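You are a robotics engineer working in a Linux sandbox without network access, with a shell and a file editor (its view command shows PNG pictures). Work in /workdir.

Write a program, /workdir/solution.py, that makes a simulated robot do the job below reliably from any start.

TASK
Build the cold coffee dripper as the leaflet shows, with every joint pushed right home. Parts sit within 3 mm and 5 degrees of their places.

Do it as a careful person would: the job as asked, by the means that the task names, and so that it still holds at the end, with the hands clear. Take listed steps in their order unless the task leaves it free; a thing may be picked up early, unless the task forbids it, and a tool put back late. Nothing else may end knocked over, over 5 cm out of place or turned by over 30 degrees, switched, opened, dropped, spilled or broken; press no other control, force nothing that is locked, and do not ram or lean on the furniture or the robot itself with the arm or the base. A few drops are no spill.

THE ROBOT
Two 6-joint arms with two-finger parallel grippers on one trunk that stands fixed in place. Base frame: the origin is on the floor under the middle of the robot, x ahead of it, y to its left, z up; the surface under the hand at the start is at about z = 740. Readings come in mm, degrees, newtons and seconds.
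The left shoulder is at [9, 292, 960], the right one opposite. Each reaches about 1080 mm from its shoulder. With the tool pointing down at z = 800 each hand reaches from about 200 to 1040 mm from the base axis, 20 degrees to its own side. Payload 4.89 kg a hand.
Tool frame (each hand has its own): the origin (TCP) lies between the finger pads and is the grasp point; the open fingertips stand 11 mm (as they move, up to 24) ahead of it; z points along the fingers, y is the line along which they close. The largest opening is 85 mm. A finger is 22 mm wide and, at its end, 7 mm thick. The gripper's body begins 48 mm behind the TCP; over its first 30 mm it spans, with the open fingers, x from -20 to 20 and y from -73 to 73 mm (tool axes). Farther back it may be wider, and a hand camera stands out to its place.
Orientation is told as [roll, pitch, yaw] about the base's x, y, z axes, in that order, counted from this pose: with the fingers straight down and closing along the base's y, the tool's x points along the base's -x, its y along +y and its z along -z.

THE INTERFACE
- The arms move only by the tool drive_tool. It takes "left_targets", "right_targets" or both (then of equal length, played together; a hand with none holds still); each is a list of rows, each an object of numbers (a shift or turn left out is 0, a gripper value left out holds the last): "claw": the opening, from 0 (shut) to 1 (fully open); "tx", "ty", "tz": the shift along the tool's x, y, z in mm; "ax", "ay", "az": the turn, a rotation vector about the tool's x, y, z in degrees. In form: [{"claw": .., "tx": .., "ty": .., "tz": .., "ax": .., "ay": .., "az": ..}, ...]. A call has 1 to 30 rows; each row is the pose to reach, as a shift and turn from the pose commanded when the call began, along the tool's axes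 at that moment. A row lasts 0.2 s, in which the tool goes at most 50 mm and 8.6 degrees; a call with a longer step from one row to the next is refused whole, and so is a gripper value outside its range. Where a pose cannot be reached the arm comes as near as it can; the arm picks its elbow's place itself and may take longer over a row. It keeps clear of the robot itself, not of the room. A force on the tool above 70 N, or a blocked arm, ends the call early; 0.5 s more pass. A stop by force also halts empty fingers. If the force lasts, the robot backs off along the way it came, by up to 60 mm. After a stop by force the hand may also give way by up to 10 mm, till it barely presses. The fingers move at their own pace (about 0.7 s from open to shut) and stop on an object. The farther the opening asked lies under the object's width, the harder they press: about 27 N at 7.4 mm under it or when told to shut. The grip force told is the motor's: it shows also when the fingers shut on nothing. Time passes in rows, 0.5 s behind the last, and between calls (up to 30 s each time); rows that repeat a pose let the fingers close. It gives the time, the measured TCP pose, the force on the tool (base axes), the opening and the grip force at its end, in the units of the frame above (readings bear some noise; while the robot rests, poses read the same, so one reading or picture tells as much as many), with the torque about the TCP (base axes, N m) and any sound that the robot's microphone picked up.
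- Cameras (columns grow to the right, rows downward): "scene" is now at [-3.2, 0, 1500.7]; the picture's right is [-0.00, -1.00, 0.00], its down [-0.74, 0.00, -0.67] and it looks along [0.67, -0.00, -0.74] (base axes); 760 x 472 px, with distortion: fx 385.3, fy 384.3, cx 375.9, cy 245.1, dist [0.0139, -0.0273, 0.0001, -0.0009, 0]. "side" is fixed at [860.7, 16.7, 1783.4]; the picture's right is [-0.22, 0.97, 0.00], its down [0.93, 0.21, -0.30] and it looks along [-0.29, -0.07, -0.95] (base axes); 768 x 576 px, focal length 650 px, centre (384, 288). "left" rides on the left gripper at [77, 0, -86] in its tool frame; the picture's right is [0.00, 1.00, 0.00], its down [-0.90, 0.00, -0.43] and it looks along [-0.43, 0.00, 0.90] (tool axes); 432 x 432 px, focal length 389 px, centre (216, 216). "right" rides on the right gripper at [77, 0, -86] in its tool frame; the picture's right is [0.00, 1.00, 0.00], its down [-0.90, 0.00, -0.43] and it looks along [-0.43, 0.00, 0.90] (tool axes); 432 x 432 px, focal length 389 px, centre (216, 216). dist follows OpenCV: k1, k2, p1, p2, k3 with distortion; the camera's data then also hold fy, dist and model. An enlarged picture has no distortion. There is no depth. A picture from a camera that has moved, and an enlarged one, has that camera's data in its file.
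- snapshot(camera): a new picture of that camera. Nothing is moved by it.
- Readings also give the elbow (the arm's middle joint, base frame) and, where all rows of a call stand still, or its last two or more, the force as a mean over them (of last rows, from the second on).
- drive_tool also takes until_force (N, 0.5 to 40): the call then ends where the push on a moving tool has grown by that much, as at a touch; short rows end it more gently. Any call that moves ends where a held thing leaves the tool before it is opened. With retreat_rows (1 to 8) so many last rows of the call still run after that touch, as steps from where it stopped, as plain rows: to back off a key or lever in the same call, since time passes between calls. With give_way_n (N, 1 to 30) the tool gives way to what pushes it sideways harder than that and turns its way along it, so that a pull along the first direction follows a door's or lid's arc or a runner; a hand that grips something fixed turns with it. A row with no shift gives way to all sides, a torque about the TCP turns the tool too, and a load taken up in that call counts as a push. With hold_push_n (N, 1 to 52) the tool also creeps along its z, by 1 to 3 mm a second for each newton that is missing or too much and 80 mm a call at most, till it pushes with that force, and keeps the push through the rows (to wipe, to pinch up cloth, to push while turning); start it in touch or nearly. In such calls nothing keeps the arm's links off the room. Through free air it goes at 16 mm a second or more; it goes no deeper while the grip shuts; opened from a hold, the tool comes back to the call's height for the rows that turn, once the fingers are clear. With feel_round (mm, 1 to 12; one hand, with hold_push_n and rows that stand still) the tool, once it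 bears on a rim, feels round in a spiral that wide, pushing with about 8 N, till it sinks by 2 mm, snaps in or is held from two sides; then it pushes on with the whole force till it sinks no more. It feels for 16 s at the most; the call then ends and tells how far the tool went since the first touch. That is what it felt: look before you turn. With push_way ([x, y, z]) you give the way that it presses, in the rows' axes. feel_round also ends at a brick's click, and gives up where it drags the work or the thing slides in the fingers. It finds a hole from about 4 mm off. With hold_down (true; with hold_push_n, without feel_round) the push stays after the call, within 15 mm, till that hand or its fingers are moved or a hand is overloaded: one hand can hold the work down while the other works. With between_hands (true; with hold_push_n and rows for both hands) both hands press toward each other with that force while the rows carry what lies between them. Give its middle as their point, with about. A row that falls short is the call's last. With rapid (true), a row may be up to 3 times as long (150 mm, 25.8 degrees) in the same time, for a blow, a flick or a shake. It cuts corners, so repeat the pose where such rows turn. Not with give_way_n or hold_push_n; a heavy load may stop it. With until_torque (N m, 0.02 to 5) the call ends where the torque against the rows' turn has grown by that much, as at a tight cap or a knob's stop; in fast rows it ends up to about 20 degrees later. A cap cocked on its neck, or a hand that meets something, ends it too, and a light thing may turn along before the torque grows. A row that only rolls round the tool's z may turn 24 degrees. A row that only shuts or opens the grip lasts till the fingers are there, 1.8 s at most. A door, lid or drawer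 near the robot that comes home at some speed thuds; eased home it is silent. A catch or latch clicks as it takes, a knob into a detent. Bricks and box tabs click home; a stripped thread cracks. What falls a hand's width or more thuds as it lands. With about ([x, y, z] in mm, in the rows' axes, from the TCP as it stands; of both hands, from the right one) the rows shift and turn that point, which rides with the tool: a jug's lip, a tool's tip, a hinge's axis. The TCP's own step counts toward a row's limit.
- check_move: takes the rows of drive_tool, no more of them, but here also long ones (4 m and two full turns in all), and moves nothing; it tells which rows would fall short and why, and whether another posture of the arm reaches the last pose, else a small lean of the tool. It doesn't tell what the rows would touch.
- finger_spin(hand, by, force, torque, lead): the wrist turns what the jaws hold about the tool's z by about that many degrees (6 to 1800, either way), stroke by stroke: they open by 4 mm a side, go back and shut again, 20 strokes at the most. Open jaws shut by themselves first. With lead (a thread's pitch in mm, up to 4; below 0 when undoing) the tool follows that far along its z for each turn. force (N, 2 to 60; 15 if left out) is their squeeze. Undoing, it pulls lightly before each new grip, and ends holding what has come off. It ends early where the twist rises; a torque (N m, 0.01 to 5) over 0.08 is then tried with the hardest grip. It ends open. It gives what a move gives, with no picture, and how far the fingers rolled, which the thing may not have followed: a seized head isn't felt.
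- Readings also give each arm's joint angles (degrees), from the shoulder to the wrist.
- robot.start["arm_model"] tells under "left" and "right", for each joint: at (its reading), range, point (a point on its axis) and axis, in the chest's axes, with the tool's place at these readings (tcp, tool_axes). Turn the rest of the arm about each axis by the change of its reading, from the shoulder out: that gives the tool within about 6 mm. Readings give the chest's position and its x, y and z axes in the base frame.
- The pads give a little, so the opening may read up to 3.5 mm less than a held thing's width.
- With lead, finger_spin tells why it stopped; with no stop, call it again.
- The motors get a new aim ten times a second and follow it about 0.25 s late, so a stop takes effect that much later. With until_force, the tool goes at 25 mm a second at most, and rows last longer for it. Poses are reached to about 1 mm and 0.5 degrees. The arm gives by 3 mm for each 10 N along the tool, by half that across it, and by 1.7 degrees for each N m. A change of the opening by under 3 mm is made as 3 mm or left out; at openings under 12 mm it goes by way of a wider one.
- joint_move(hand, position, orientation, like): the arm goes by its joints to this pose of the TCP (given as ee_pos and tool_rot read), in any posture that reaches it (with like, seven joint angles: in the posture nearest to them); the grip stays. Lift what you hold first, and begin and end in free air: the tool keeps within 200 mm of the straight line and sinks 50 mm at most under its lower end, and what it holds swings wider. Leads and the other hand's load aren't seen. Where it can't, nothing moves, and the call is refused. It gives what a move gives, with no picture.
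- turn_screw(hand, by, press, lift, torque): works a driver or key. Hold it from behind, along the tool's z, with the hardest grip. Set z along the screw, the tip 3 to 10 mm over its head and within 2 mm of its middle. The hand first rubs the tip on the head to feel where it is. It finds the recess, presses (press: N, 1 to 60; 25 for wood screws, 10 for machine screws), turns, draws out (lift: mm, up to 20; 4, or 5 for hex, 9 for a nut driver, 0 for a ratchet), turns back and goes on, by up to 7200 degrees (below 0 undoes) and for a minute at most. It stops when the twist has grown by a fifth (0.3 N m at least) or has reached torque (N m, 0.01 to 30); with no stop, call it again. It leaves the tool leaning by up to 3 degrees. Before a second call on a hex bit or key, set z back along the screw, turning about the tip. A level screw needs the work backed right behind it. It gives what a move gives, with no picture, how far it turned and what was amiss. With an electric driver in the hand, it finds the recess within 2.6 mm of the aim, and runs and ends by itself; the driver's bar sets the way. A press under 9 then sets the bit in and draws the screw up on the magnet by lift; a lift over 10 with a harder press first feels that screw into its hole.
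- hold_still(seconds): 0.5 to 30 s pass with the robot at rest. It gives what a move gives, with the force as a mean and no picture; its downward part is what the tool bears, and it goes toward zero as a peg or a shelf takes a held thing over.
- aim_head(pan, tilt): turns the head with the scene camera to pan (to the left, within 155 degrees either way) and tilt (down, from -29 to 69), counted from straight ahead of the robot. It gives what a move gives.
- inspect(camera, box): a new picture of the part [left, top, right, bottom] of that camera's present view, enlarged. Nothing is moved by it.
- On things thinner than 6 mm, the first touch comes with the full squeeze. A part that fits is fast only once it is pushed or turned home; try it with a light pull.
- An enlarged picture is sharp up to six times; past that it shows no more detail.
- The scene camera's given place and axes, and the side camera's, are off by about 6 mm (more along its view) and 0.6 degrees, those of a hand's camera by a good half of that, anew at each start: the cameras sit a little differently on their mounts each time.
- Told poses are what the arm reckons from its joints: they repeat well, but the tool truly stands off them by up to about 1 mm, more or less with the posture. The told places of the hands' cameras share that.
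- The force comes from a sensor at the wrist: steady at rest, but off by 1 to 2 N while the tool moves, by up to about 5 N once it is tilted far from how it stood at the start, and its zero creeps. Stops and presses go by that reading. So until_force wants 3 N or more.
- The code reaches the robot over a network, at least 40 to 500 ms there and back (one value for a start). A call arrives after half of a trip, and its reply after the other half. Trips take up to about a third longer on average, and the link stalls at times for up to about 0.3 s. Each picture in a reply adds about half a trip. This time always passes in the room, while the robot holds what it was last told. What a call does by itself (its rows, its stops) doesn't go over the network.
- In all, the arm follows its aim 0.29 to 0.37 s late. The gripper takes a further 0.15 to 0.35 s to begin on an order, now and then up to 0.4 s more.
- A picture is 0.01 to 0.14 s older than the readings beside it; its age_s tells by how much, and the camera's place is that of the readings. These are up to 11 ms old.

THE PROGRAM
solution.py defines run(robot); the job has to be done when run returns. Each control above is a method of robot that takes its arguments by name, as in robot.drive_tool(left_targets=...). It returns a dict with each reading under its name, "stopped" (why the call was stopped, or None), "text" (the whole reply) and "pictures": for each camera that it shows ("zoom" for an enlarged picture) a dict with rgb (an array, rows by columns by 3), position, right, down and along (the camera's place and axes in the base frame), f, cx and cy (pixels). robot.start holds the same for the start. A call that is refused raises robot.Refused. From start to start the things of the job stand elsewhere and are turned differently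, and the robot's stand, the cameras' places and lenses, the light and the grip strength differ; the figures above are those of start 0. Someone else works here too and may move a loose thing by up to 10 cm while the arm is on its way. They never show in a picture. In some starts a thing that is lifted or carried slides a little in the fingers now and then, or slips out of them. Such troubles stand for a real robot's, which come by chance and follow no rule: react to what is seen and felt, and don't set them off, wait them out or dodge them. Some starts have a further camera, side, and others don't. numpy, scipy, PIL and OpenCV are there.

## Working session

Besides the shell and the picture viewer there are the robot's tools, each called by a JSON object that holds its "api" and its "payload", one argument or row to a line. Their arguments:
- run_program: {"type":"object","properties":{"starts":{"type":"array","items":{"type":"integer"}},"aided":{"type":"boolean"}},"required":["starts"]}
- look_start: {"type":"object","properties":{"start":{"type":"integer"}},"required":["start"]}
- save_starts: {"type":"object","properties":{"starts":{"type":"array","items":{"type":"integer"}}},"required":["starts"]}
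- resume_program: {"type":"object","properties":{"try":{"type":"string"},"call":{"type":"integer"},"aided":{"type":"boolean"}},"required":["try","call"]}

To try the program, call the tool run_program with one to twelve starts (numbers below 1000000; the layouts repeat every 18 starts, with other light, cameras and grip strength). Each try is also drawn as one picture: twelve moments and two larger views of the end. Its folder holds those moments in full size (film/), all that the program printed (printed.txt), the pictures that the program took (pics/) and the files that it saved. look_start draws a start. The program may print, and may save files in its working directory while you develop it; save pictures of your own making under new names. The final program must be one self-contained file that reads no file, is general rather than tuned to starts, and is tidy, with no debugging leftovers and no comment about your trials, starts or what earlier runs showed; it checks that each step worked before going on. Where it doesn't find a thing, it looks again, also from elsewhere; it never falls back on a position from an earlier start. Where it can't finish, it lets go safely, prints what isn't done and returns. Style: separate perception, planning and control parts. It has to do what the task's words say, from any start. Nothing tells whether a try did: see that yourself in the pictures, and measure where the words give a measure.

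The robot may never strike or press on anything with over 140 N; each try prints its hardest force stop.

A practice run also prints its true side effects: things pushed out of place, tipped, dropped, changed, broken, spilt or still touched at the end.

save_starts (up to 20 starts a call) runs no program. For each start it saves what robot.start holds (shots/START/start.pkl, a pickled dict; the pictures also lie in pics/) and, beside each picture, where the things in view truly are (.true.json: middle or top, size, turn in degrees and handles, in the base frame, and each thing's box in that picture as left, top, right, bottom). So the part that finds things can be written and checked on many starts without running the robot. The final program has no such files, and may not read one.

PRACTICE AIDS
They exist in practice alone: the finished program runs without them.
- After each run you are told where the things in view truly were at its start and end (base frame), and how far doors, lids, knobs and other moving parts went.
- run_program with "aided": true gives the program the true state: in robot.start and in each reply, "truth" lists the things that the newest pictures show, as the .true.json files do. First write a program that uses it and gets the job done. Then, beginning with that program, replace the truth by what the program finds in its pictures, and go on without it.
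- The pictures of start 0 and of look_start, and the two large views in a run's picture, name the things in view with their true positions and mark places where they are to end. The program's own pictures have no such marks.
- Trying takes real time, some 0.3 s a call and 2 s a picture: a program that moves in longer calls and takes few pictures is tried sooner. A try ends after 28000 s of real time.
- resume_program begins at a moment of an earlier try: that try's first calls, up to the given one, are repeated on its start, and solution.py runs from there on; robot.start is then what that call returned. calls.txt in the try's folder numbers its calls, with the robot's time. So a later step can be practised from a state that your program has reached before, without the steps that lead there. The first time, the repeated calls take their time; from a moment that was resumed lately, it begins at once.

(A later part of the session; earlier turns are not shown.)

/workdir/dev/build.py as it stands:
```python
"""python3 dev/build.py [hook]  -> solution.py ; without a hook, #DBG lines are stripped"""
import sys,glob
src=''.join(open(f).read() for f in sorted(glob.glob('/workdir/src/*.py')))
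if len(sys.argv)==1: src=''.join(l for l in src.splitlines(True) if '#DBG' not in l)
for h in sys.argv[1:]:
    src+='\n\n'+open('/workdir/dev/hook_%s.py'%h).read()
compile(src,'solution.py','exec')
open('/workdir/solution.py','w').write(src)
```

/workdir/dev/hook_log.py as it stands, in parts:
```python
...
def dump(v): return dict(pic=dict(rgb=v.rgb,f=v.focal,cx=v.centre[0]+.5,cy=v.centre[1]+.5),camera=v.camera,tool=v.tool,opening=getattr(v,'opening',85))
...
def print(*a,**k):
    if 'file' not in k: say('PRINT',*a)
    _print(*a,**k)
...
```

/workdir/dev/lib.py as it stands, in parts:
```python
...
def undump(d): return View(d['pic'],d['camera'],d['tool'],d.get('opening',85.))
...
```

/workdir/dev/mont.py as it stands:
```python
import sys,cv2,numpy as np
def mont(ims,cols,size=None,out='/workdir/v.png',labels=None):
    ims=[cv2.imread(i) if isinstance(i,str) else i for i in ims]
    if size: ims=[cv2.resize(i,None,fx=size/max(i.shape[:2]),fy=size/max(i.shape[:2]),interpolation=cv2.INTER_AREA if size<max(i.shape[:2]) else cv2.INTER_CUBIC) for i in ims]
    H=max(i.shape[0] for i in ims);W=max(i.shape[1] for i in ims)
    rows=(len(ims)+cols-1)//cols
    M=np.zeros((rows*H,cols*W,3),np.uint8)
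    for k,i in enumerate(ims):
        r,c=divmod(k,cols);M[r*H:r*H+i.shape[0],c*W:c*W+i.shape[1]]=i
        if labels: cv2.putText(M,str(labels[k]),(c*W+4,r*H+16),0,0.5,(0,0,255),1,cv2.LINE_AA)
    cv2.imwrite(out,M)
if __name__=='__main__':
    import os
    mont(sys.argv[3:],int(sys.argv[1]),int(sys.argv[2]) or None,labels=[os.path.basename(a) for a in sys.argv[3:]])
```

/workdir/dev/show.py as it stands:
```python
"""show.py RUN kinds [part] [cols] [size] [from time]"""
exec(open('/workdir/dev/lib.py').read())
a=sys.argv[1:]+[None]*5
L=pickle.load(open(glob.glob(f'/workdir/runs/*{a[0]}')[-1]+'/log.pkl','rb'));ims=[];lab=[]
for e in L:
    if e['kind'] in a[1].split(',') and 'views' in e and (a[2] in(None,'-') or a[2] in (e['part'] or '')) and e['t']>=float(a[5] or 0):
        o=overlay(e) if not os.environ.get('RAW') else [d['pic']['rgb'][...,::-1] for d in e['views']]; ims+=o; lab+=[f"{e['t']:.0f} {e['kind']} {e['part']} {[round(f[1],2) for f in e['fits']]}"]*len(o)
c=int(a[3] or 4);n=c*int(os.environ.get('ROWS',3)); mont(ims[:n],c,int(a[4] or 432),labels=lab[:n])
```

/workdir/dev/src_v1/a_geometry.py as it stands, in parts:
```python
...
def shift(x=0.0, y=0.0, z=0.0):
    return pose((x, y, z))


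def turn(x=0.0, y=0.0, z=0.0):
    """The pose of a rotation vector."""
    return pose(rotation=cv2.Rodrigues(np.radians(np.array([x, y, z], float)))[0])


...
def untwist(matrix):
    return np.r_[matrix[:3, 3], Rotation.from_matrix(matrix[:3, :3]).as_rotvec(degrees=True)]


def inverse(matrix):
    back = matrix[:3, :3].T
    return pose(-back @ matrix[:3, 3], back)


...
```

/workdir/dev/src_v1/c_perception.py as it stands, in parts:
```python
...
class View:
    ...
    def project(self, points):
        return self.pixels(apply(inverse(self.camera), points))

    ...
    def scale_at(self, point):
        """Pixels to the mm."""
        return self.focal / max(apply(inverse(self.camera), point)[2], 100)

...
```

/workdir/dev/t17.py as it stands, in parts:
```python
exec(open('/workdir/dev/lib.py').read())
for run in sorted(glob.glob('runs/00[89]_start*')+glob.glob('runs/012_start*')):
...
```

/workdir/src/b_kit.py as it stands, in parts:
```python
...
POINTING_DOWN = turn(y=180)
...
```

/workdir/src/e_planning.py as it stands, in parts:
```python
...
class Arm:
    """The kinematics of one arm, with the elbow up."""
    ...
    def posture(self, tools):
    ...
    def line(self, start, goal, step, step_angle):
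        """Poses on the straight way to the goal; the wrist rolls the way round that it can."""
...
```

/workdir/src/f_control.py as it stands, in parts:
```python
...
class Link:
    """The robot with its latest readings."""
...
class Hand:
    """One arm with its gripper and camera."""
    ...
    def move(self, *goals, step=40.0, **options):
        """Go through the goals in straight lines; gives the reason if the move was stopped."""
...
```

```bash
cd /workdir && ls runs/013_start6 runs/013_start6/film; cut -c1-220 runs/013_start6/log.txt | head -60
```

```text
runs/013_start6:
calls.txt
film
film.png
log.pkl
log.txt
pics
printed.txt
solution.py

runs/013_start6/film:
00_0s.png
01_22s.png
02_51s.png
03_85s.png
04_113s.png
05_174s.png
06_234s.png
07_301s.png
08_380s.png
09_507s.png
10_629s.png
11_742s.png
  36.1 c19 calibrate left [-1.8  4.1 -3.  -0.  -0.3  0.1] [484.93, -97.32, 750.31, 0.0, 0.0, 2.46] 0.93
  72.6 c35 calibrate right [-0.7  3.   2.3 -0.   0.4  0.1] [484.73, -97.08, 750.26, 0.0, -0.0, 2.6] 0.93
  82.1 c40 board 0.68 [-0.4 -0.1  0.  -0.   0.   0. ]
 113.0 c60 survey 
 113.0 c60 find check right tall upright 0.85 at [443.  151.4 807.7] tilt 0.1 err [0.  0.4 0.7] true tilt 0
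 113.0 c60 find check left tall upright 0.81 at [440.2 221.6 807. ] tilt 0.2 err [0.2 0.6 0. ] true tilt 0
 113.0 c60 find check left short upright 0.91 at [ 465.6 -348.3  801.5] tilt 0.2 err [-0.4 -0.3  0.5] true tilt 0
 113.0 c60 find check right short upright 0.94 at [ 469.2 -418.3  801.2] tilt 0.1 err [ 0.2 -0.3  0.2] true tilt 0
 113.0 c60 find usual_attitudes narrow plank 0.94 at [ 474.3 -250.6  756.9] tilt 0.5 err [0.3 0.4 0.9] true tilt 0
 113.0 c60 find usual_attitudes wide plank 0.90 at [620.   27.1 757. ] tilt 0.2 err [-0.   0.1  1. ] true tilt 0
 113.0 c60 find usual_attitudes lid 0.89 at [ 366.8 -105.5  763.6] tilt 0.2 err [-0.2 -0.5  0.6] true tilt 0
 113.0 c60 find usual_attitudes spreader 0.86 at [ 681.7 -431.5  763.4] tilt 0.2 err [-0.3 -0.5  1.4] true tilt 0
 113.0 c60 find usual_attitudes filter cup 0.84 at [521.1 181.9 783.2] tilt 0.6 err [ 0.1 -0.1  1.2] true tilt 0
 113.0 c60 find usual_attitudes beaker 0.75 at [396.2  58.1 785.4] tilt 0.1 err [ 0.2  0.1 -0.6] true tilt 0
 113.0 c60 find usual_attitudes tank 0.69 at [ 400.9 -348.3  792.3] tilt 0.5 err [-0.1 -0.3  0.3] true tilt 0
 154.9 c65 measure beaker 0.79 at [396.8  57.9 785.7] tilt 0.1 err [ 0.8 -0.1 -0.3] true tilt 0 moved [ 0.7 -0.2  0.3]
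 154.9 c65 plan beaker L cost 2.5 lean 0 tooltilt 0 open 85
 159.6 c67 recheck beaker 0.84 at [397.   58.  786.1] tilt 0.1 err [1.  0.  0.1] true tilt 0 moved [ 0.1  0.2 -0.2]
 167.0 c70 gripped beaker 57.3 36.8 [ 0.5 -0.4  0.5]
 170.4 c72 DROP beaker up 68 [ 19.5 -34.5  -0. ]
 176.2 c76 PRINT Trouble with the beaker: test drop.
 213.7 c98 survey 
 213.7 c98 find check right tall upright 0.82 at [442.9 151.4 808.1] tilt 0.3 err [-0.1  0.4  1.1] true tilt 0
 213.7 c98 find check left tall upright 0.80 at [440.  221.4 807.3] tilt 0.1 err [-0.   0.4  0.3] true tilt 0
 213.7 c98 find check wide plank 0.94 at [620.1  27.1 756.9] tilt 0.1 err [0.1 0.1 0.9] true tilt 0
 213.7 c98 find check filter cup 0.81 at [521.2 181.8 783.2] tilt 0.5 err [ 0.2 -0.2  1.2] true tilt 0
 213.7 c98 find check spreader 0.86 at [ 681.8 -431.4  763.4] tilt 0.1 err [-0.2 -0.4  1.4] true tilt 0
 213.7 c98 find check left short upright 0.89 at [ 465.7 -348.3  801.5] tilt 0.1 err [-0.3 -0.3  0.5] true tilt 0
 213.7 c98 find check right short upright 0.93 at [ 469.1 -418.3  801.3] tilt 0.1 err [ 0.1 -0.3  0.3] true tilt 0
 213.7 c98 find check narrow plank 0.94 at [ 474.3 -250.6  756.9] tilt 0.5 err [0.3 0.4 0.9] true tilt 0
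 213.7 c98 find check tank 0.71 at [ 400.8 -348.3  792.4] tilt 0.5 err [-0.2 -0.3  0.4] true tilt 0
 213.7 c98 find check lid 0.87 at [ 366.6 -105.5  764. ] tilt 0.2 err [-0.4 -0.5  1. ] true tilt 0
 213.7 c98 find usual_attitudes beaker 0.38 at [331.6   7.  785.3] tilt 2.9 err [ 1.6 -0.  10.3] true tilt 102
 213.7 c98 find all_attitudes beaker 0.72 at [331.2   6.4 774.6] tilt 102.4 err [ 1.2 -0.6 -0.4] true tilt 102
 244.8 c104 measure beaker 0.78 at [331.4   6.4 775.5] tilt 102.2 err [ 1.4 -0.6  0.5] true tilt 102 moved [ 0.2 -0.1  0.8]
 244.8 c104 plan beaker R cost 8.7 lean -45 tooltilt 57 open 85
 266.6 c109 recheck beaker 0.87 at [330.2   6.2 776. ] tilt 102.3 err [ 0.2 -0.8  1. ] true tilt 102 moved [-1.3 -0.2 -0.2]
 271.6 c112 gripped beaker 0.0 27.6 [ 0.5 -0.3 -1.4]
 275.0 c114 PRINT Trouble with the beaker: the fingers missed it.
 301.4 c122 measure beaker 0.78 at [331.2   6.4 775.5] tilt 102.3 err [ 1.2 -0.6  0.5] true tilt 102 moved [ 1.1  0.2 -0.8]
 301.4 c122 plan beaker R cost 8.7 lean -45 tooltilt 57 open 85
 323.2 c127 recheck beaker 0.84 at [329.8   6.4 776. ] tilt 102.4 err [-0.2 -0.6  1. ] true tilt 102 moved [-1.4  0.1 -0.2]
 328.6 c130 gripped beaker 0.0 29.8 [ 0.5 -0.9 -1.4]
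 332.1 c132 PRINT Trouble with the beaker: the fingers missed it.
 358.5 c140 measure beaker 0.76 at [331.3   6.4 775.4] tilt 102.2 err [ 1.3 -0.6  0.4] true tilt 102 moved [ 1.5  0.  -1. ]
 358.5 c140 plan beaker R cost 8.7 lean -45 tooltilt 57 open 85
 380.2 c145 recheck beaker 0.86 at [330.4   6.5 776. ] tilt 102.3 err [ 0.4 -0.5  1. ] true tilt 102 moved [-0.9  0.1 -0.1]
 384.8 c148 gripped beaker 0.0 28.3 [-0.6 -0.8 -0.8]
 388.0 c150 PRINT Trouble with the beaker: the fingers missed it.
 414.6 c158 measure beaker 0.77 at [331.2   6.4 775.5] tilt 102.2 err [ 1.2 -0.6  0.5] true tilt 102 moved [ 0.8 -0.1 -0.9]
 414.6 c158 plan beaker R cost 8.7 lean -45 tooltilt 57 open 85
 436.3 c163 recheck beaker 0.87 at [330.3   6.3 776. ] tilt 102.4 err [ 0.3 -0.7  1. ] true tilt 102 moved [-0.9 -0.1 -0.1]
 441.3 c166 gripped beaker 0.0 30.0 [ 0.  -1.1 -0.8]
 444.8 c168 PRINT Trouble with the beaker: the fingers missed it.
 471.1 c176 measure beaker 0.77 at [331.4   6.4 775.4] tilt 102.3 err [ 1.4 -0.6  0.4] true tilt 102 moved [ 1.1  0.1 -1. ]
 471.1 c176 plan beaker R cost 8.7 lean -45 tooltilt 57 open 85
 493.1 c181 recheck beaker 0.86 at [330.3   6.5 776. ] tilt 102.4 err [ 0.3 -0.5  1. ] true tilt 102 moved [-1.1  0.2 -0.1]
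 498.0 c184 gripped beaker 0.0 29.7 [ 0.3 -0.4 -1.1]
 501.5 c186 PRINT Trouble with the beaker: the fingers missed it.
 527.9 c194 measure beaker 0.77 at [331.3   6.4 775.5] tilt 102.3 err [ 1.3 -0.6  0.5] true tilt 102 moved [ 1.  -0.1 -0.9]
```

```bash
cd /workdir && python3 dev/show.py 013_start6 measure,recheck beaker 3 432 240 && grep -n "^1[01][0-9]" runs/013_start6/calls.txt | cut -c1-300 | sed -n 8,18p
```

```text
107:107 262.0 s drive_tool
108:108 266.6 s drive_tool
109:109 266.8 s inspect
110:110 268.5 s drive_tool
111:111 269.5 s drive_tool
112:112 271.6 s drive_tool
113:113 273.6 s drive_tool
114:114 275.0 s drive_tool
115:115 280.3 s drive_tool
116:116 285.5 s drive_tool
117:117 290.1 s drive_tool
```

View /workdir/v.png

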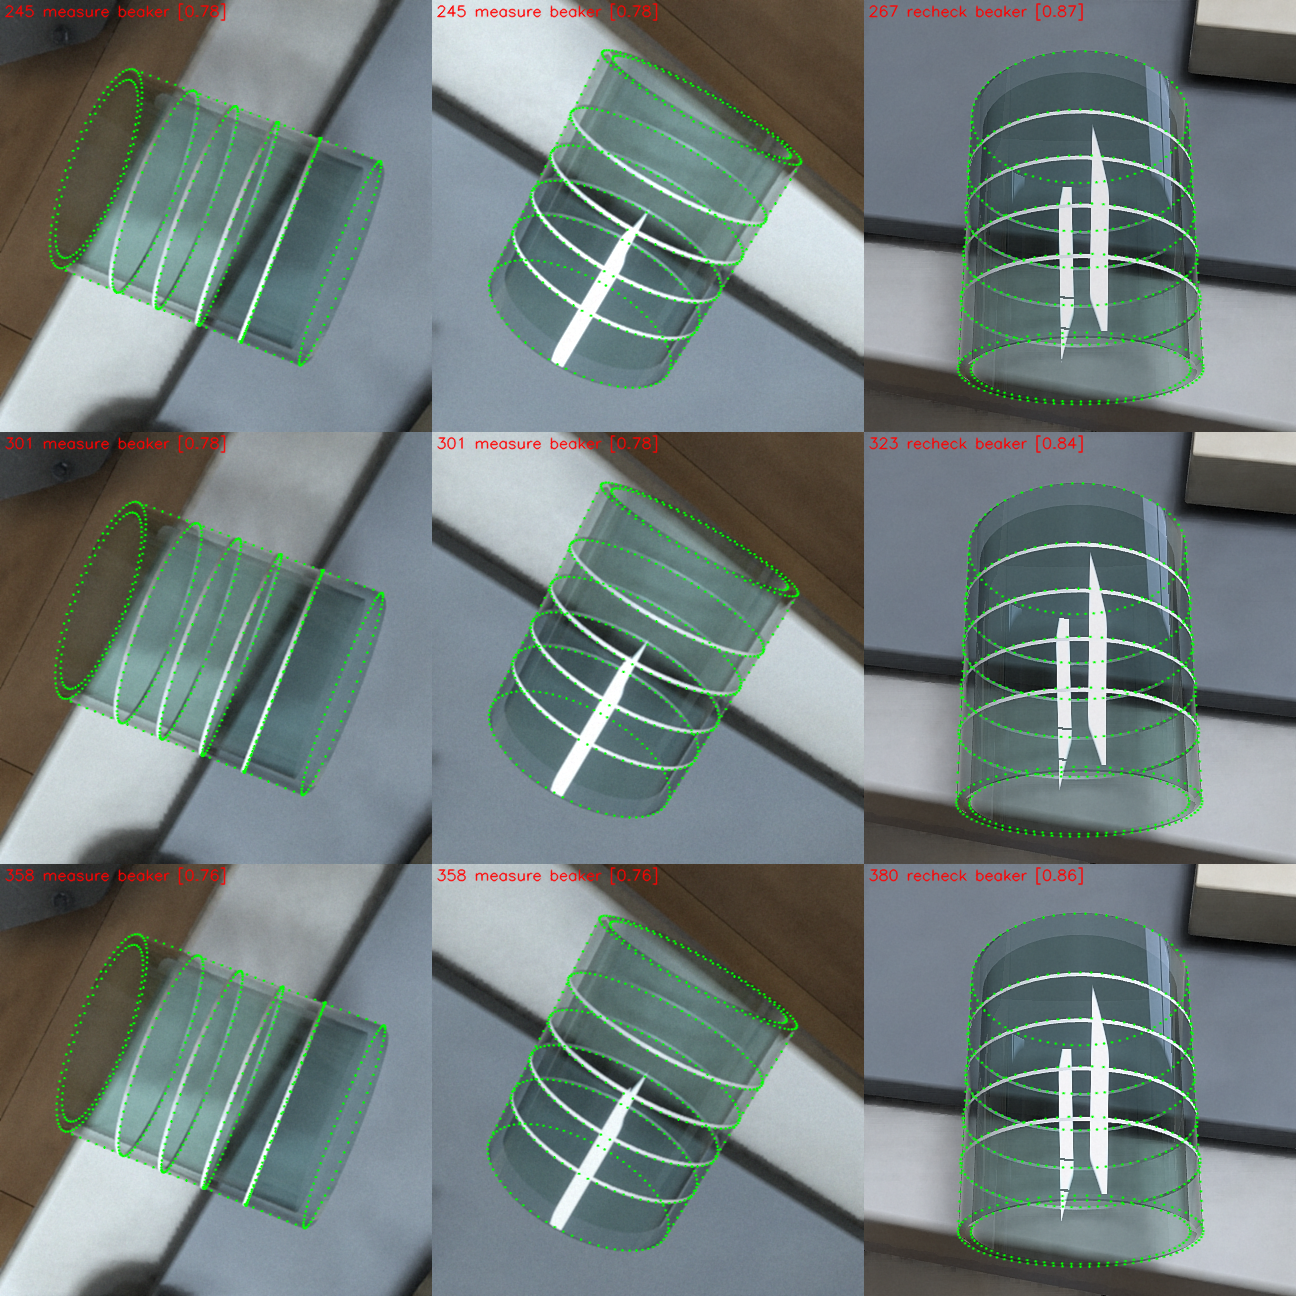

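View /workdir/runs/013_start6/film/07_301s.png

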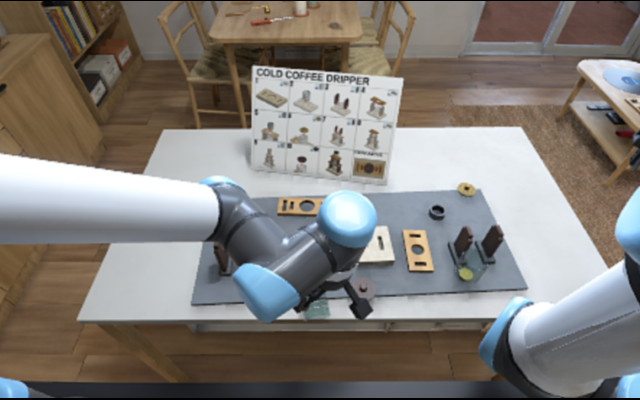

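```bash
cd /workdir && python3 - <<'E'
import pickle
s=pickle.load(open('shots/0/start.pkl','rb'))
print([k for k in s]); print(s['arm_model'])
print(s['text'][:1500] if 'text' in s else '')
E
grep -rl "check_move" runs/*/calls.txt | head; cut -c1-200 runs/013_start11/log.txt | sed -n 16,60p | grep -v "find check"
```

```text
['stopped', 'text', 'time_s', 'left_ee_pos', 'left_tool_rot', 'left_contact_force', 'left_wrist_torque', 'left_width', 'left_finger_force', 'left_joint angles', 'left_elbow', 'right_ee_pos', 'right_tool_rot', 'right_contact_force', 'right_wrist_torque', 'right_width', 'right_finger_force', 'right_joint angles', 'right_elbow', 'chest position', 'chest axes', 'head pan, tilt', 'pictures', 'arm_model']
{'left': {'at': [21.58, 15.2, 0.0, 92.6, 107.78, 89.98, 21.57], 'range': [[-170.0, 170.0], [-95.0, 112.0], [0.0, 0.0], [2.0, 164.0], [-66.0, 273.0], [-170.0, 170.0], [-175.0, 175.0]], 'point': [[60.0, 420.0, 0.0], [9.2, 291.7, 0.0], [9.2, 291.7, 0.0], [161.1, 372.5, 410.1], [508.1, 235.2, 290.3], [461.4, 117.1, 290.3], [554.3, 80.3, 190.3]], 'axis': [[0.0, 0.0, -1.0], [0.3679, 0.9299, 0.0], [0.0, 0.0, 0.0], [0.3679, 0.9299, 0.0], [-0.3679, -0.9299, 0.0], [0.9299, -0.3679, -0.0004], [0.0005, 0.0002, 1.0]], 'slides': [False, False, False, False, False, False, False], 'tcp': [554.3, 80.3, 48.2], 'tool_axes': [[-1.0, 0.0002, 0.0005], [0.0002, 1.0, -0.0002], [-0.0005, -0.0002, -1.0]]}, 'right': {'at': [-12.26, 5.75, 0.0, 100.0, 105.77, 89.98, -12.2], 'range': [[-170.0, 170.0], [-95.0, 112.0], [0.0, 0.0], [2.0, 164.0], [-66.0, 273.0], [-170.0, 170.0], [-175.0, 175.0]], 'point': [[60.0, -420.0, 0.0], [89.3, -285.1, 0.0], [89.3, -285.1, 0.0], [103.1, -422.2, 422.9], [471.8, -502.3, 316.5], [498.7, -378.2, 316.5], [596.5, -399.4, 216.5]], 'axis': [[0.0, 0.0, 1.0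], [0.2123, 0.9772, 0.0], [0.0, 0.0, 0.0], [0.2123, 0.9772, 0.0], [-0.2123, -0.9772, 0.0], [-0.9772, 0.2123, -0.0004], [0.0005, 0.0003, -1.0]], 'slides': [False, False, False, False, False, False, False], 'tcp': [596.6, -399.3, 74.5], 'tool_axes': [[-1.0, 0.0009, -0.0005], [0.0009, 1.0, 0.0003], [0.0005, 0.0003, -1.0]]}}
time_s: 0.0
left_ee_pos: [554.4, 80.4, 1008.0]
left_tool_rot: [0.0, 0.0, 0.0]
left_contact_force: [0.0, 0.0, 0.0]
left_wrist_torque: [0.0, 0.0, 0.0]
left_width: 85.1
left_finger_force: 0.1
left_joint angles: [21.6, 15.2, 0.0, 92.6, 107.8, 90.0, 21.6]
left_elbow: [161.1, 372.1, 1370.1]
right_ee_pos: [596.4, -399.4, 1034.6]
right_tool_rot: [0.0, 0.0, -0.1]
right_contact_force: [0.0, 0.0, 0.0]
right_wrist_torque: [0.0, 0.0, 0.0]
right_width: 85.1
right_finger_force: 0.1
right_joint angles: [-12.3, 5.7, 0.0, 100.0, 105.8, 90.0, -12.2]
right_elbow: [103.0, -421.9, 1383.1]
chest position: [0.0, 0.1, 960.2]
chest axes: [[1.0, 0.0, 0.0], [0.0, 1.0, 0.0], [0.0, 0.0, 1.0]]
head pan, tilt: [0.0, 47.9]
runs/003_start0/calls.txt
 127.8 c60 find all_attitudes narrow plank 0.93 at [ 785.5 -341.3  756.4] tilt 8.5 err [0.5 0.7 1.4] true tilt 9
 173.2 c65 measure beaker 0.85 at [489.4  12.9 785.5] tilt 0.0 err [ 0.4 -0.1 -0.5] true tilt 0 moved [ 0.6 -0.   0.2]
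 173.2 c65 plan beaker L cost 2.8 lean 0 tooltilt 0 open 85
 178.8 c67 recheck beaker 0.88 at [489.6  12.8 785.9] tilt 0.1 err [ 0.6 -0.2 -0.1] true tilt 0 moved [ 0.1 -0.1 -0.2]
 187.2 c70 gripped beaker 58.0 29.3 [1.1 0.  0. ]
 191.7 c72 DROP beaker up 119 [10.1 -2.5 -0. ]
 193.4 c73 SOUND ['heard: thud']
 198.4 c76 PRINT Trouble with the beaker: test drop.
 240.2 c98 survey 
 240.2 c98 find usual_attitudes beaker 0.37 at [476.7 -73.2 786.1] tilt 2.8 err [-15.3  -6.2   7.1] true tilt 90
 240.2 c98 find all_attitudes beaker 0.69 at [492.3 -66.9 778.3] tilt 90.1 err [ 0.3  0.1 -0.7] true tilt 90
 266.3 c102 measure beaker 0.75 at [491.8 -68.1 779.2] tilt 90.0 err [-0.2 -1.1  0.2] true tilt 90 moved [-0.4 -1.1  0.8]
 266.3 c102 plan beaker R cost 7.6 lean -30 tooltilt 61 open 85
 275.3 c105 recheck beaker 0.77 at [491.9 -67.7 779.3] tilt 89.8 err [-0.1 -0.7  0.3] true tilt 90 moved [ 0.1  0.4 -0. ]
 284.0 c108 gripped beaker 58.0 30.0 [ 1.1 -0.3  0.7]
 293.6 c112 slide slid 0.75 fast 0.72 [-0.2 -0.1 -1.4  0.1 -0.4 -0. ]
 293.6 c112 held beaker w 58.0 sup 0.72 slid [-0.7 -0.2 -0.1  0.  -0.2 -0. ]
 293.6 c112 align 0.92 [-0.1 -0.3  0. ] yaw -0.1
 296.7 c113 hover beaker off [-0.  -0.1 20. ] [-0.  -0.2  0.2] F [-1.3 -1.6 -0.4] w 58.0 | 
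 300.1 c114 touch beaker off [ 0.2 -0.   1.7] [-0.1 -0.3  0.2] F [-1.  -1.5 -0.7] w 58.0 | 
 302.8 c115 push beaker off [ 0.3 -0.1 -0.8] [-0.  -0.6  0.2] F [-3.8 -3.3 17.7] w 58.0 | 
 304.9 c116 opened at [596.3 -16.1 827.5] w 72.0 F [-0.9 -1.1  1.1] from 
 315.3 c122 align 0.83 [ 0.2  0.3 -0.2] yaw 0.2
 315.3 c122 tower beaker 0.65 off [-0.1  0.3 -1.5  0.   0.5] at [599.1 -14.2 800.4] tilt 0.5 err [ 0.1 -0.2 -1.6] true tilt 180
 326.4 c125 felt beaker off [ 0.2 -0.  46.1] [-0.1  0.2  0.2] F [-0.2  0.1  2.5] w 0.0 | 
 329.2 c126 PRINT Trouble with the beaker: the fingers did not find its top where it was seen.
 338.2 c131 align 0.84 [-0.2 -0.1  0.4] yaw -0.0
 338.2 c131 tower beaker 0.65 off [-0.   0.1 -1.6 -0.   0.4] at [599.  -14.5 800.7] tilt 0.4 err [-0.  -0.5 -1.3] true tilt 180
 348.4 c134 felt beaker off [ 0.2  0.2 45.8] [-0.  -0.2 -0.2] F [0.4 0.  1.1] w 0.0 | 
 351.3 c135 PRINT Trouble with the beaker: the fingers did not find its top where it was seen.
 360.3 c140 align 0.85 [ 0.2  0.1 -0.2] yaw 0.0
 360.3 c140 tower beaker 0.63 off [-0.  -0.1 -1.  -0.   0.3] at [599.1 -14.6 801. ] tilt 0.3 err [ 0.1 -0.6 -1. ] true tilt 180
 370.4 c143 felt beaker off [-0.1 -0.1 45.5] [0.3 0.1 0.2] F [-0.2 -0.4  1. ] w 0.0 | 
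 373.3 c144 PRINT Trouble with the beaker: the fingers did not find its top where it was seen.
 382.3 c149 align 0.84 [-0.1 -0.2  0. ] yaw -0.0
```

```bash
cd /workdir && cat > dev/hook_exp.py <<'E'
import pickle
def note(*a): pass
def run(robot):
    link=Link(robot); rng=np.random.default_rng(0); out=[]
    L,R=Hand(link,'left'),Hand(link,'right')
    for h in (L,R): h.move(h.arm.rest)
    h=R; n=0
    while n<260:
        p=(rng.uniform(290,480),rng.uniform(-450,350),rng.uniform(765,900))
        az=rng.uniform(-180,180) if rng.random()<0.3 else rng.uniform(-70,70)
        tool=shift(*p)@turn(z=az)@turn(y=-rng.uniform(10,85))@POINTING_DOWN@turn(z=rng.choice([0,180,rng.uniform(-180,180)]))
        po=h.arm.posture(tool)
        if po.strain[0]>=1: continue
        n+=1
        poses=h.arm.line(h.aim,tool,120,20)
        back=inverse(h.aim)
        rows=[dict(zip(h.ROW_KEYS,map(float,untwist(back@t)))) for t in poses]
        try: r=robot.check_move(right_targets=rows)
        except robot.Refused as e: r={'text':'REFUSED '+str(e)}
        out.append((tool,po.links[0],po.strain[0],len(rows),{k:v for k,v in r.items() if k!='pictures'}))
    pickle.dump(out,open('probe.pkl','wb'))
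E
python3 dev/build.py exp
```

```text
(no output)
```

{"api": "run_program", "payload": {
  "starts": [0],
  "aided": true
}}

```text
start 0: the program ran to its end; ended at 34 s after 262 calls; force stops 0; side effects: none; picture: runs/014_start0/film.png
truly, at the start (base frame, mm): dripper base middle [645.0, -47.0, 761.0], turned -89.0 degrees; coffee beaker middle [528.0, 95.0, 786.0], turned 42.0 degrees; tall upright middle [610.0, 203.0, 807.0], turned -89.0 degrees; tall upright middle [609.0, 273.0, 807.0], turned -89.0 degrees; wide plank middle [773.0, 33.0, 756.0], turned 88.0 degrees; short upright middle [619.0, -297.0, 801.0], turned -89.0 degrees; short upright middle [620.0, -367.0, 801.0], turned -89.0 degrees; narrow plank middle [801.0, -168.0, 756.0], turned 54.0 degrees; filter cup middle [735.0, 330.0, 782.0], turned 111.0 degrees; drip spreader middle [692.0, -327.0, 762.0], turned -111.0 degrees; drip tank middle [804.0, -290.0, 792.0], turned 56.0 degrees; drip tank lid middle [523.0, -167.0, 763.0], turned -178.0 degrees; coffee dripper parts board middle [675.0, -46.0, 756.0], turned -89.0 degrees
truly, at the end (base frame, mm): dripper base middle [645.0, -47.0, 761.0], turned -89.0 degrees; coffee beaker middle [528.0, 95.0, 786.0], turned 42.0 degrees; tall upright middle [610.0, 203.0, 807.0], turned -89.0 degrees; tall upright middle [609.0, 273.0, 807.0], turned -89.0 degrees; wide plank middle [773.0, 33.0, 756.0], turned 88.0 degrees; short upright middle [619.0, -297.0, 801.0], turned -89.0 degrees; short upright middle [620.0, -367.0, 801.0], turned -89.0 degrees; narrow plank middle [801.0, -168.0, 756.0], turned 54.0 degrees; filter cup middle [735.0, 330.0, 782.0], turned 111.0 degrees; drip spreader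 middle [692.0, -327.0, 762.0], turned -111.0 degrees; drip tank middle [804.0, -290.0, 792.0], turned 56.0 degrees; drip tank lid middle [523.0, -167.0, 763.0], turned -178.0 degrees
```

```bash
cd /workdir && python3 - <<'E'
exec(open('dev/lib.py').read())
import re,collections
O=pickle.load(open('runs/014_start0/probe.pkl','rb'))
print(O[0][4].keys()); 
c=collections.Counter()
for o in O:
    t=o[4]['text']; c[re.sub(r'-?\d+\.?\d*','#',t)[:260]]+=1
for t,n in c.most_common(8): print(n,repr(t))
E
```

```text
dict_keys(['stopped', 'text', 'every row is in reach', 'truth'])
176 'every row is in reach'
14 'right hand would fall short: row # (row #: the arm would meet the other arm; short by # mm and # degrees; no clear posture reaches the last pose from here; it does with the tool turned by [#, #, #] degrees about the base axes)'
5 'right hand would fall short: row #, #, #, #, # (row #: joint # at its end (# is at the shoulder); short by # mm and # degrees; another posture of the arm reaches the last pose)'
5 'right hand would fall short: row #, # (row #: joint # at its end (# is at the shoulder); short by # mm and # degrees; another posture of the arm reaches the last pose)'
5 'right hand would fall short: row # (row #: joint # at its end (# is at the shoulder); short by # mm and # degrees; another posture of the arm reaches the last pose)'
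4 "right hand would fall short: row #, #, #, # (row #: the arm would meet the robot's body; short by # mm and # degrees; no clear posture reaches the last pose from here; it does with the tool turned by [#, #, #] degrees about the base axes)"
4 "right hand would fall short: row # (row #: the arm would meet the robot's body; short by # mm and # degrees; no clear posture reaches the last pose from here; it does with the tool turned by [#, #, #] degrees about the base axes)"
4 "right hand would fall short: row #, #, #, # (row #: the arm would meet the robot's body; short by # mm and # degrees; another posture of the arm reaches the last pose)"
```

```bash
cd /workdir && python3 - <<'E'
exec(open('dev/lib.py').read())
import re,collections
import matplotlib
E
python3 - <<'E'
exec(open('/workdir/dev/lib.py').read())
import re,collections
O=pickle.load(open('/workdir/runs/014_start0/probe.pkl','rb'))
print(O[0][4]['every row is in reach'], [o[4].keys() for o in O if 'short' in o[4]['text']][0])
st=pickle.load(open('/workdir/shots/0/start.pkl','rb')); arm=Arm('right',st)
img=np.full((900,1500,3),255,np.uint8)
def P(p): return (int(450+p[1]*-0.9),int(600-p[0]*1.5))
def Q(p): return (int(1150+p[0]*1.0),int(800-(p[2]-700)*1.5))
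kinds=collections.Counter()
for tool,links,strain,n,r in O:
    t=r['text']; k='ok' if 'every row' in t else 'body' if "robot's body" in t else 'other' if 'other arm' in t else 'joint' if 'joint' in t else 'x'
    kinds[k]+=1
    col=dict(ok=(0,180,0),body=(0,0,255),other=(255,0,0),joint=(0,160,255),x=(0,0,0))[k]
    cv2.circle(img,P(links[0]),4,col,-1); cv2.circle(img,Q(links[0]),4,col,-1)
    if k in('joint','x'): print(k,links[0],f'{strain:.2f} roll {arm.posture(tool).roll[0]:.0f} n {n}',t[28:130])
for x in range(-100,400,50): cv2.putText(img,str(x),(5,int(600-x*1.5)),0,.5,(0,0,0)); cv2.line(img,(40,int(600-x*1.5)),(950,int(600-x*1.5)),(220,220,220))
for y in range(-500,500,100): cv2.putText(img,str(y),(int(450-y*.9),880),0,.5,(0,0,0))
for z in range(700,1200,50): cv2.putText(img,str(z),(1000,int(800-(z-700)*1.5)),0,.5,(0,0,0))
for x in range(-100,400,100): cv2.putText(img,str(x),(1150+x,880),0,.5,(0,0,0))
cv2.imwrite('/workdir/v.png',img); print(kinds)
E
```

```text
 dict_keys(['stopped', 'text', 'right hand would fall short', 'truth'])
joint [149.37  67.86 994.56] 0.82 roll 133 n 14  row 12, 13, 14 (row 12: joint 6 at its end (1 is at the shoulder); short by 9.0 mm and 57.0 degrees; 
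joint [ 327.36    8.7  1023.04] 0.46 roll 148 n 14  row 12, 13, 14 (row 12: joint 6 at its end (1 is at the shoulder); short by 9.0 mm and 51.0 degrees; 
joint [ 237.55  166.48 1009.8 ] 0.28 roll 141 n 17  row 13, 14, 15, 16, 17 (row 13: joint 6 at its end (1 is at the shoulder); short by 8.0 mm and 60.0 d
joint [ 181.54  182.61 1011.19] 0.92 roll 167 n 17  row 11, 12, 13, 14, 15, 16, 17 (row 11: joint 6 at its end (1 is at the shoulder); short by 12.0 mm a
joint [ 237.11  190.08 1004.64] 0.89 roll 166 n 16  row 11, 12, 13, 14, 15, 16 (row 11: joint 6 at its end (1 is at the shoulder); short by 10.0 mm and 5
joint [209.34   1.16 946.53] 0.48 roll 149 n 16  row 13, 14, 15, 16 (row 13: joint 6 at its end (1 is at the shoulder); short by 8.0 mm and 51.0 degre
joint [ 263.67    6.99 1001.37] 0.00 roll 120 n 13  row 12, 13 (row 12: joint 6 at its end (1 is at the shoulder); short by 10.0 mm and 62.0 degrees; ano
joint [115.63  40.41 998.69] 0.00 roll 112 n 14  row 13, 14 (row 13: joint 6 at its end (1 is at the shoulder); short by 13.0 mm and 71.0 degrees; ano
joint [282.42 114.2  943.84] 0.22 roll 139 n 16  row 12, 13, 14, 15, 16 (row 12: joint 6 at its end (1 is at the shoulder); short by 12.0 mm and 60.0 
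joint [157.77 202.52 895.54] 0.73 roll 93 n 16  row 14, 15, 16 (row 14: joint 6 at its end (1 is at the shoulder); short by 10.0 mm and 65.0 degrees;
joint [ 178.73  178.03 1058.63] 0.53 roll 151 n 16  row 12, 13, 14, 15, 16 (row 12: joint 6 at its end (1 is at the shoulder); short by 11.0 mm and 60.0 
joint [ 152.68    2.54 1023.51] 0.45 roll 124 n 14  row 13, 14 (row 13: joint 6 at its end (1 is at the shoulder); short by 8.0 mm and 56.0 degrees; anot
joint [ 299.8    97.66 1076.19] 0.52 roll 151 n 14  row 11, 12, 13, 14 (row 11: joint 6 at its end (1 is at the shoulder); short by 11.0 mm and 59.0 degr
joint [ 225.73  300.48 1052.27] 0.11 roll 135 n 16  row 12, 13, 14, 15, 16 (row 12: joint 6 at its end (1 is at the shoulder); short by 12.0 mm and 74.0 
joint [ 150.1   134.08 1008.19] 0.17 roll 137 n 17  row 13, 14, 15, 16, 17 (row 13: joint 6 at its end (1 is at the shoulder); short by 11.0 mm and 67.0 
joint [ 527.    245.42 1056.53] 0.00 roll 128 n 13  row 12, 13 (row 12: joint 6 at its end (1 is at the shoulder); short by 15.0 mm and 70.0 degrees; ano
joint [ 308.82   40.35 1019.49] 0.00 roll 117 n 13  row 13 (row 13: joint 6 at its end (1 is at the shoulder); short by 10.0 mm and 60.0 degrees; another
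joint [ 353.09 -108.35 1058.63] 0.10 roll 131 n 13  row 13 (row 13: joint 6 at its end (1 is at the shoulder); short by 6.0 mm and 48.0 degrees; another 
joint [ 316.7   274.31 1026.77] 0.71 roll 158 n 17  row 12, 13, 14, 15, 16, 17 (row 12: joint 6 at its end (1 is at the shoulder); short by 11.0 mm and 6
joint [ 341.55  176.22 1010.61] 0.00 roll 105 n 14  row 14 (row 14: joint 6 at its end (1 is at the shoulder); short by 12.0 mm and 70.0 degrees; another
joint [125.03 103.47 838.55] 0.96 roll 168 n 21  row 15, 16, 17, 18, 19, 20, 21 (row 15: joint 6 at its end (1 is at the shoulder); short by 8.0 mm an
joint [351.98 375.38 934.4 ] 0.99 roll 170 n 21  row 13, 14, 15, 16, 17, 18, 19, 20, 21 (row 13: joint 6 at its end (1 is at the shoulder); short by 7
joint [ 269.09  167.81 1094.66] 0.71 roll 159 n 16  row 12, 13, 14, 15, 16 (row 12: joint 6 at its end (1 is at the shoulder); short by 10.0 mm and 58.0 
joint [212.45 -32.96 948.07] 0.46 roll 118 n 13  row 13 (row 13: joint 6 at its end (1 is at the shoulder); short by 7.0 mm and 51.0 degrees; another 
joint [ 361.53 -150.07 1066.32] 0.92 roll 167 n 13  row 11, 12, 13 (row 11: joint 6 at its end (1 is at the shoulder); short by 6.0 mm and 37.0 degrees; 
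joint [ 190.05  144.36 1006.92] 0.77 roll 126 n 14  row 12, 13, 14 (row 12: joint 6 at its end (1 is at the shoulder); short by 10.0 mm and 63.0 degrees;
joint [ 326.91  170.01 1043.1 ] 0.00 roll 120 n 14  row 13, 14 (row 13: joint 6 at its end (1 is at the shoulder); short by 12.0 mm and 69.0 degrees; ano
joint [210.37 289.67 993.19] 0.00 roll 121 n 16  row 13, 14, 15, 16 (row 13: joint 6 at its end (1 is at the shoulder); short by 13.0 mm and 76.0 degr
joint [  76.99  127.83 1006.08] 0.82 roll 121 n 17  row 14, 15, 16, 17 (row 14: joint 6 at its end (1 is at the shoulder); short by 10.0 mm and 68.0 degr
joint [ 275.92 -198.49  944.72] 0.89 roll 155 n 13  row 13 (row 13: joint 6 at its end (1 is at the shoulder); short by 3.0 mm and 25.0 degrees; another 
Counter({'ok': 176, 'joint': 30, 'body': 30, 'other': 24})Traceback (most recent call last):
  File "<stdin>", line 3, in <module>
ModuleNotFoundError: No module named 'matplotlib'
```

View /workdir/v.png

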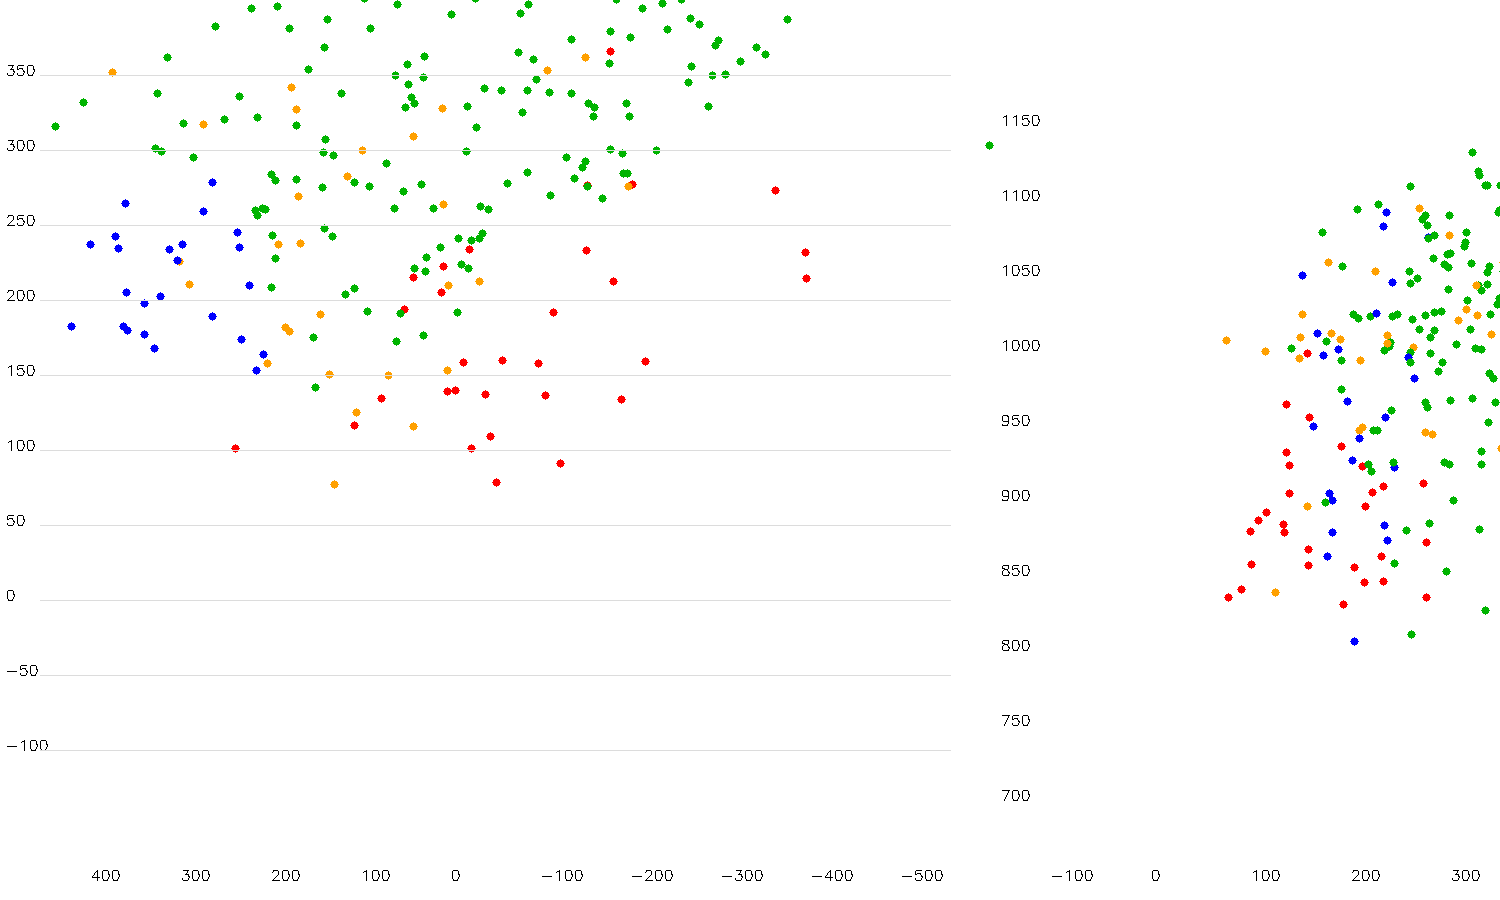

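```bash
cd /workdir && python3 - <<'E'
exec(open('/workdir/dev/lib.py').read())
O=pickle.load(open('/workdir/runs/014_start0/probe.pkl','rb'))
st=pickle.load(open('/workdir/shots/0/start.pkl','rb')); arm=Arm('right',st)
R=[]
for tool,links,strain,n,r in O:
    t=r['text']; k='ok' if 'every row' in t else 'body' if "robot's body" in t else 'other' if 'other arm' in t else 'joint'
    if k=='joint': continue
    R.append((k,links,tool,strain,t,n))
bad=[r for r in R if r[0]!='ok']
bad.sort(key=lambda r:-r[1][:3,0].min())
for k,l,tool,s,t,n in bad[:22]: print(k,n,l[0].round(),l[1].round(),l[2].round(),f'{s:.2f} span {np.linalg.norm(l[2]-arm.foot):.0f}',t[29:60].split('(')[0])
ok=[r for r in R if r[0]=='ok']
for x in (150,180,200,220,240,260): print(x,sum(r[1][:3,0].min()>x for r in ok),len(ok),sum(r[1][:3,0].min()>x for r in bad))
E
```

```text
body 10 [ 365. -178.  949.] [ 272. -209.  933.] [ 314. -336.  933.] 0.94 span 269 row 10 
body 10 [ 277. -153.  835.] [ 246. -169.  741.] [ 309. -288.  741.] 0.95 span 357 row 7, 8, 9, 10 
other 8 [ 278.  264. 1075.] [ 231.  176. 1074.] [ 349.  113. 1074.] 0.00 span 616 row 8 
other 14 [234. 368. 883.] [228. 351. 981.] [352. 301. 981.] 0.60 span 778 row 12, 13, 14 
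other 13 [265. 360. 981.] [ 224.  271. 1002.] [ 347.  216. 1002.] 0.00 span 699 row 12, 13 
body 5 [ 277. -202.  872.] [ 219. -222.  792.] [ 264. -349.  792.] 0.60 span 273 row 5 
other 14 [259. 274. 995.] [ 215.  187. 1017.] [ 335.  127. 1017.] 0.35 span 614 row 14 
other 9 [237. 297. 873.] [211. 240. 951.] [333. 185. 951.] 0.72 span 664 row 9 
body 8 [234. -22. 845.] [208. -51. 753.] [ 308. -140.  753.] 0.05 span 428 row 7, 8 
other 8 [ 242.  372. 1045.] [ 205.  281. 1025.] [ 329.  230. 1025.] 0.47 span 707 row 8 
body 8 [ 273. -362.  911.] [ 252. -353.  814.] [ 201. -477.  814.] 0.99 span 211 row 6, 7, 8 
other 14 [ 237.  399. 1092.] [ 200.  306. 1100.] [ 325.  257. 1100.] 0.13 span 741 row 14 
other 7 [245. 236. 922.] [200. 147. 915.] [319.  86. 915.] 0.59 span 571 row 7 
body 10 [222.   7. 905.] [199. -23. 812.] [ 305. -105.  812.] 0.00 span 426 row 10 
other 11 [205. 360. 806.] [196. 335. 902.] [322. 289. 902.] 0.79 span 758 row 10, 11 
other 10 [ 234.  312. 1082.] [ 194.  221. 1070.] [ 317.  168. 1070.] 0.00 span 650 row 10 
body 10 [205.  10. 855.] [193.  -6. 757.] [302. -84. 757.] 0.00 span 461 row 9, 10 
other 7 [235. 234. 955.] [191. 146. 938.] [311.  86. 938.] 0.38 span 566 row 7 
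other 8 [210. 223. 941.] [189. 178. 854.] [310. 122. 854.] 0.19 span 606 row 8 
other 8 [ 226.  302. 1024.] [ 186.  210. 1022.] [ 309.  157. 1022.] 0.46 span 632 row 8 
body 8 [194.  50. 830.] [185.  36. 732.] [299. -35. 732.] 0.83 span 507 row 7, 8 
other 9 [197. 340. 965.] [ 175.  278. 1041.] [ 300.  232. 1041.] 0.56 span 699 row 8, 9 
150 169 176 32
180 159 176 21
200 150 176 12
220 132 176 5
240 121 176 2
260 94 176 1
```

```bash
cd /workdir && for k in 8 5; do echo == $k; grep -v "find check" runs/013_start$k/log.txt | grep -n -A8 "DROP" | tail -14 | cut -c1-190; done; python3 - <<'E'
exec(open('/workdir/dev/lib.py').read())
ims=[]
for k in (8,5):
    L=pickle.load(open(f'/workdir/runs/013_start{k}/log.pkl','rb'))
    S=[e for e in L if e['kind']=='survey']; e=S[-1]
    T=[t for t in e['truth'] if t['name']=='tall upright']; print(k,len(S),len(e['views']),T)
    c=[np.array(t['centre']) for t in T if t['tilt']>20 and t['tilt']<160][0]
    got=[]
    for d in e['views']:
        v=undump(d); p=v.project(c); s=v.scale_at(c)
        if (p>40).all() and (p<v.size-40).all():
            r=int(95*s); im=cv2.copyMakeBorder(v.rgb[...,::-1],r,r,r,r,0); x,y=p.astype(int); got.append((s,cv2.resize(im[y:y+2*r,x:x+2*r],(380,380))))
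    ims+=[g[1] for g in sorted(got,key=lambda g:-g[0])[:4]]
mont(ims,4,380)
E
```

```text
== 8
48- 376.6 c174 plan right tall upright L cost 7.7 lean 45 tooltilt 45 open 83
49- 381.9 c177 recheck right tall upright 0.45 at [480.5 232.  756. ] tilt 90.2 err [-2.5 -2.   1. ] true tilt 90 moved [-1.9 -1.8  0.2]
50- 389.3 c180 gripped right tall upright 56.0 41.7 [-1.9 -1.3  0.3]
51- 398.9 c184 slide slid 0.92 fast 0.67 [-1.7  0.   3.6 -0.5  0.6  0.1]
--
70: 477.4 c221 DROP left tall upright up 79 [  9.3 -47.6  -0. ]
71- 483.0 c225 PRINT Trouble with the left tall upright: test drop.
72- 514.5 c246 survey 
73- 514.5 c246 find usual_attitudes left tall upright 0.51 at [524.3 384.1 757.1] tilt 85.9 err [-1.7 -1.9 -5.9] true tilt 93
74- 514.5 c246 find all_attitudes filter cup 0.58 at [651.1 384.2 780.1] tilt 65.9 err [-0.9 -0.8  2.1] true tilt 66
75- 514.5 c246 find all_attitudes left tall upright 0.53 at [ 828.6 -100.   796.1] tilt 1.9 err [ 232.6 -109.   -19.9] true tilt 0
76- 551.6 c250 measure left tall upright 0.35 at [ 823.6 -101.9  798.1] tilt 6.1 err [ 227.6 -110.9  -17.9] true tilt 0 moved [-1.1  0.3  2.4]
77- 614.1 c282 survey 
78- 614.1 c282 find usual_attitudes left tall upright 0.66 at [ 711.  -597.9  745. ] tilt 91.3 err [ 115.  -606.9  -71. ] true tilt 0
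== 5
38- 321.6 c138 measure right tall upright 0.88 at [579.7 261.4 755.3] tilt 89.9 err [ 0.7 -0.6  0.3] true tilt 90 moved [ 1.  -0.4  0.3]
39- 321.6 c138 plan right tall upright L cost 8.1 lean -45 tooltilt 45 open 83
40- 327.6 c140 recheck right tall upright 0.94 at [579.5 261.6 755.4] tilt 90.2 err [ 0.5 -0.4  0.4] true tilt 90 moved [-0.2  0.2  0.5]
41- 335.3 c143 gripped right tall upright 56.2 27.9 [-1.   0.   0.5]
--
59: 414.5 c180 DROP left tall upright up 111 [  1.3 -47.2   0. ]
60- 416.0 c181 SOUND ['heard: thud']
61- 420.7 c184 PRINT Trouble with the left tall upright: test drop.
62- 453.1 c205 survey 
63- 453.1 c205 find usual_attitudes left tall upright 0.48 at [857.9 249.6 755.3] tilt 91.0 err [ 106.9 -112.4  -34.7] true tilt 73
64- 453.1 c205 find all_attitudes left tall upright 0.43 at [751.4 359.1 780.2] tilt 85.8 err [ 0.4 -2.9 -9.8] true tilt 73
65- 544.0 c237 survey 
66- 544.0 c237 find usual_attitudes left tall upright 0.82 at [ 955.2 -596.   744.7] tilt 90.2 err [ 262.2 -619.   -71.3] true tilt 180
67- 565.2 c241 measure left tall upright 0.40 at [ 949.3 -597.7  737.5] tilt 90.0 err [ 256.3 -620.7  -78.5] true tilt 180 moved [-5.9 -1.8 -7.4]
8 21 18 [{'name': 'tall upright', 'centre': [596.0, 9.0, 816.0], 'size': [10.0, 56.0, 111.0], 'yaw': -92.0, 'tilt': 0, 'foot_top_z': [760.0, 871.0]}, {'name': 'tall upright', 'centre': [526.0, 386.0, 763.0], 'size': [10.0, 56.0, 111.0], 'yaw': -2.0, 'tilt': 93, 'foot_top_z': [749.0, 778.0]}]
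5 5 12 [{'name': 'tall upright', 'centre': [693.0, 23.0, 816.0], 'size': [10.0, 56.0, 111.0], 'yaw': -93.0, 'tilt': 180, 'foot_top_z': [760.0, 871.0]}, {'name': 'tall upright', 'centre': [751.0, 362.0, 790.0], 'size': [10.0, 56.0, 111.0], 'yaw': -90.0, 'tilt': 73, 'foot_top_z': [747.0, 833.0]}]
```

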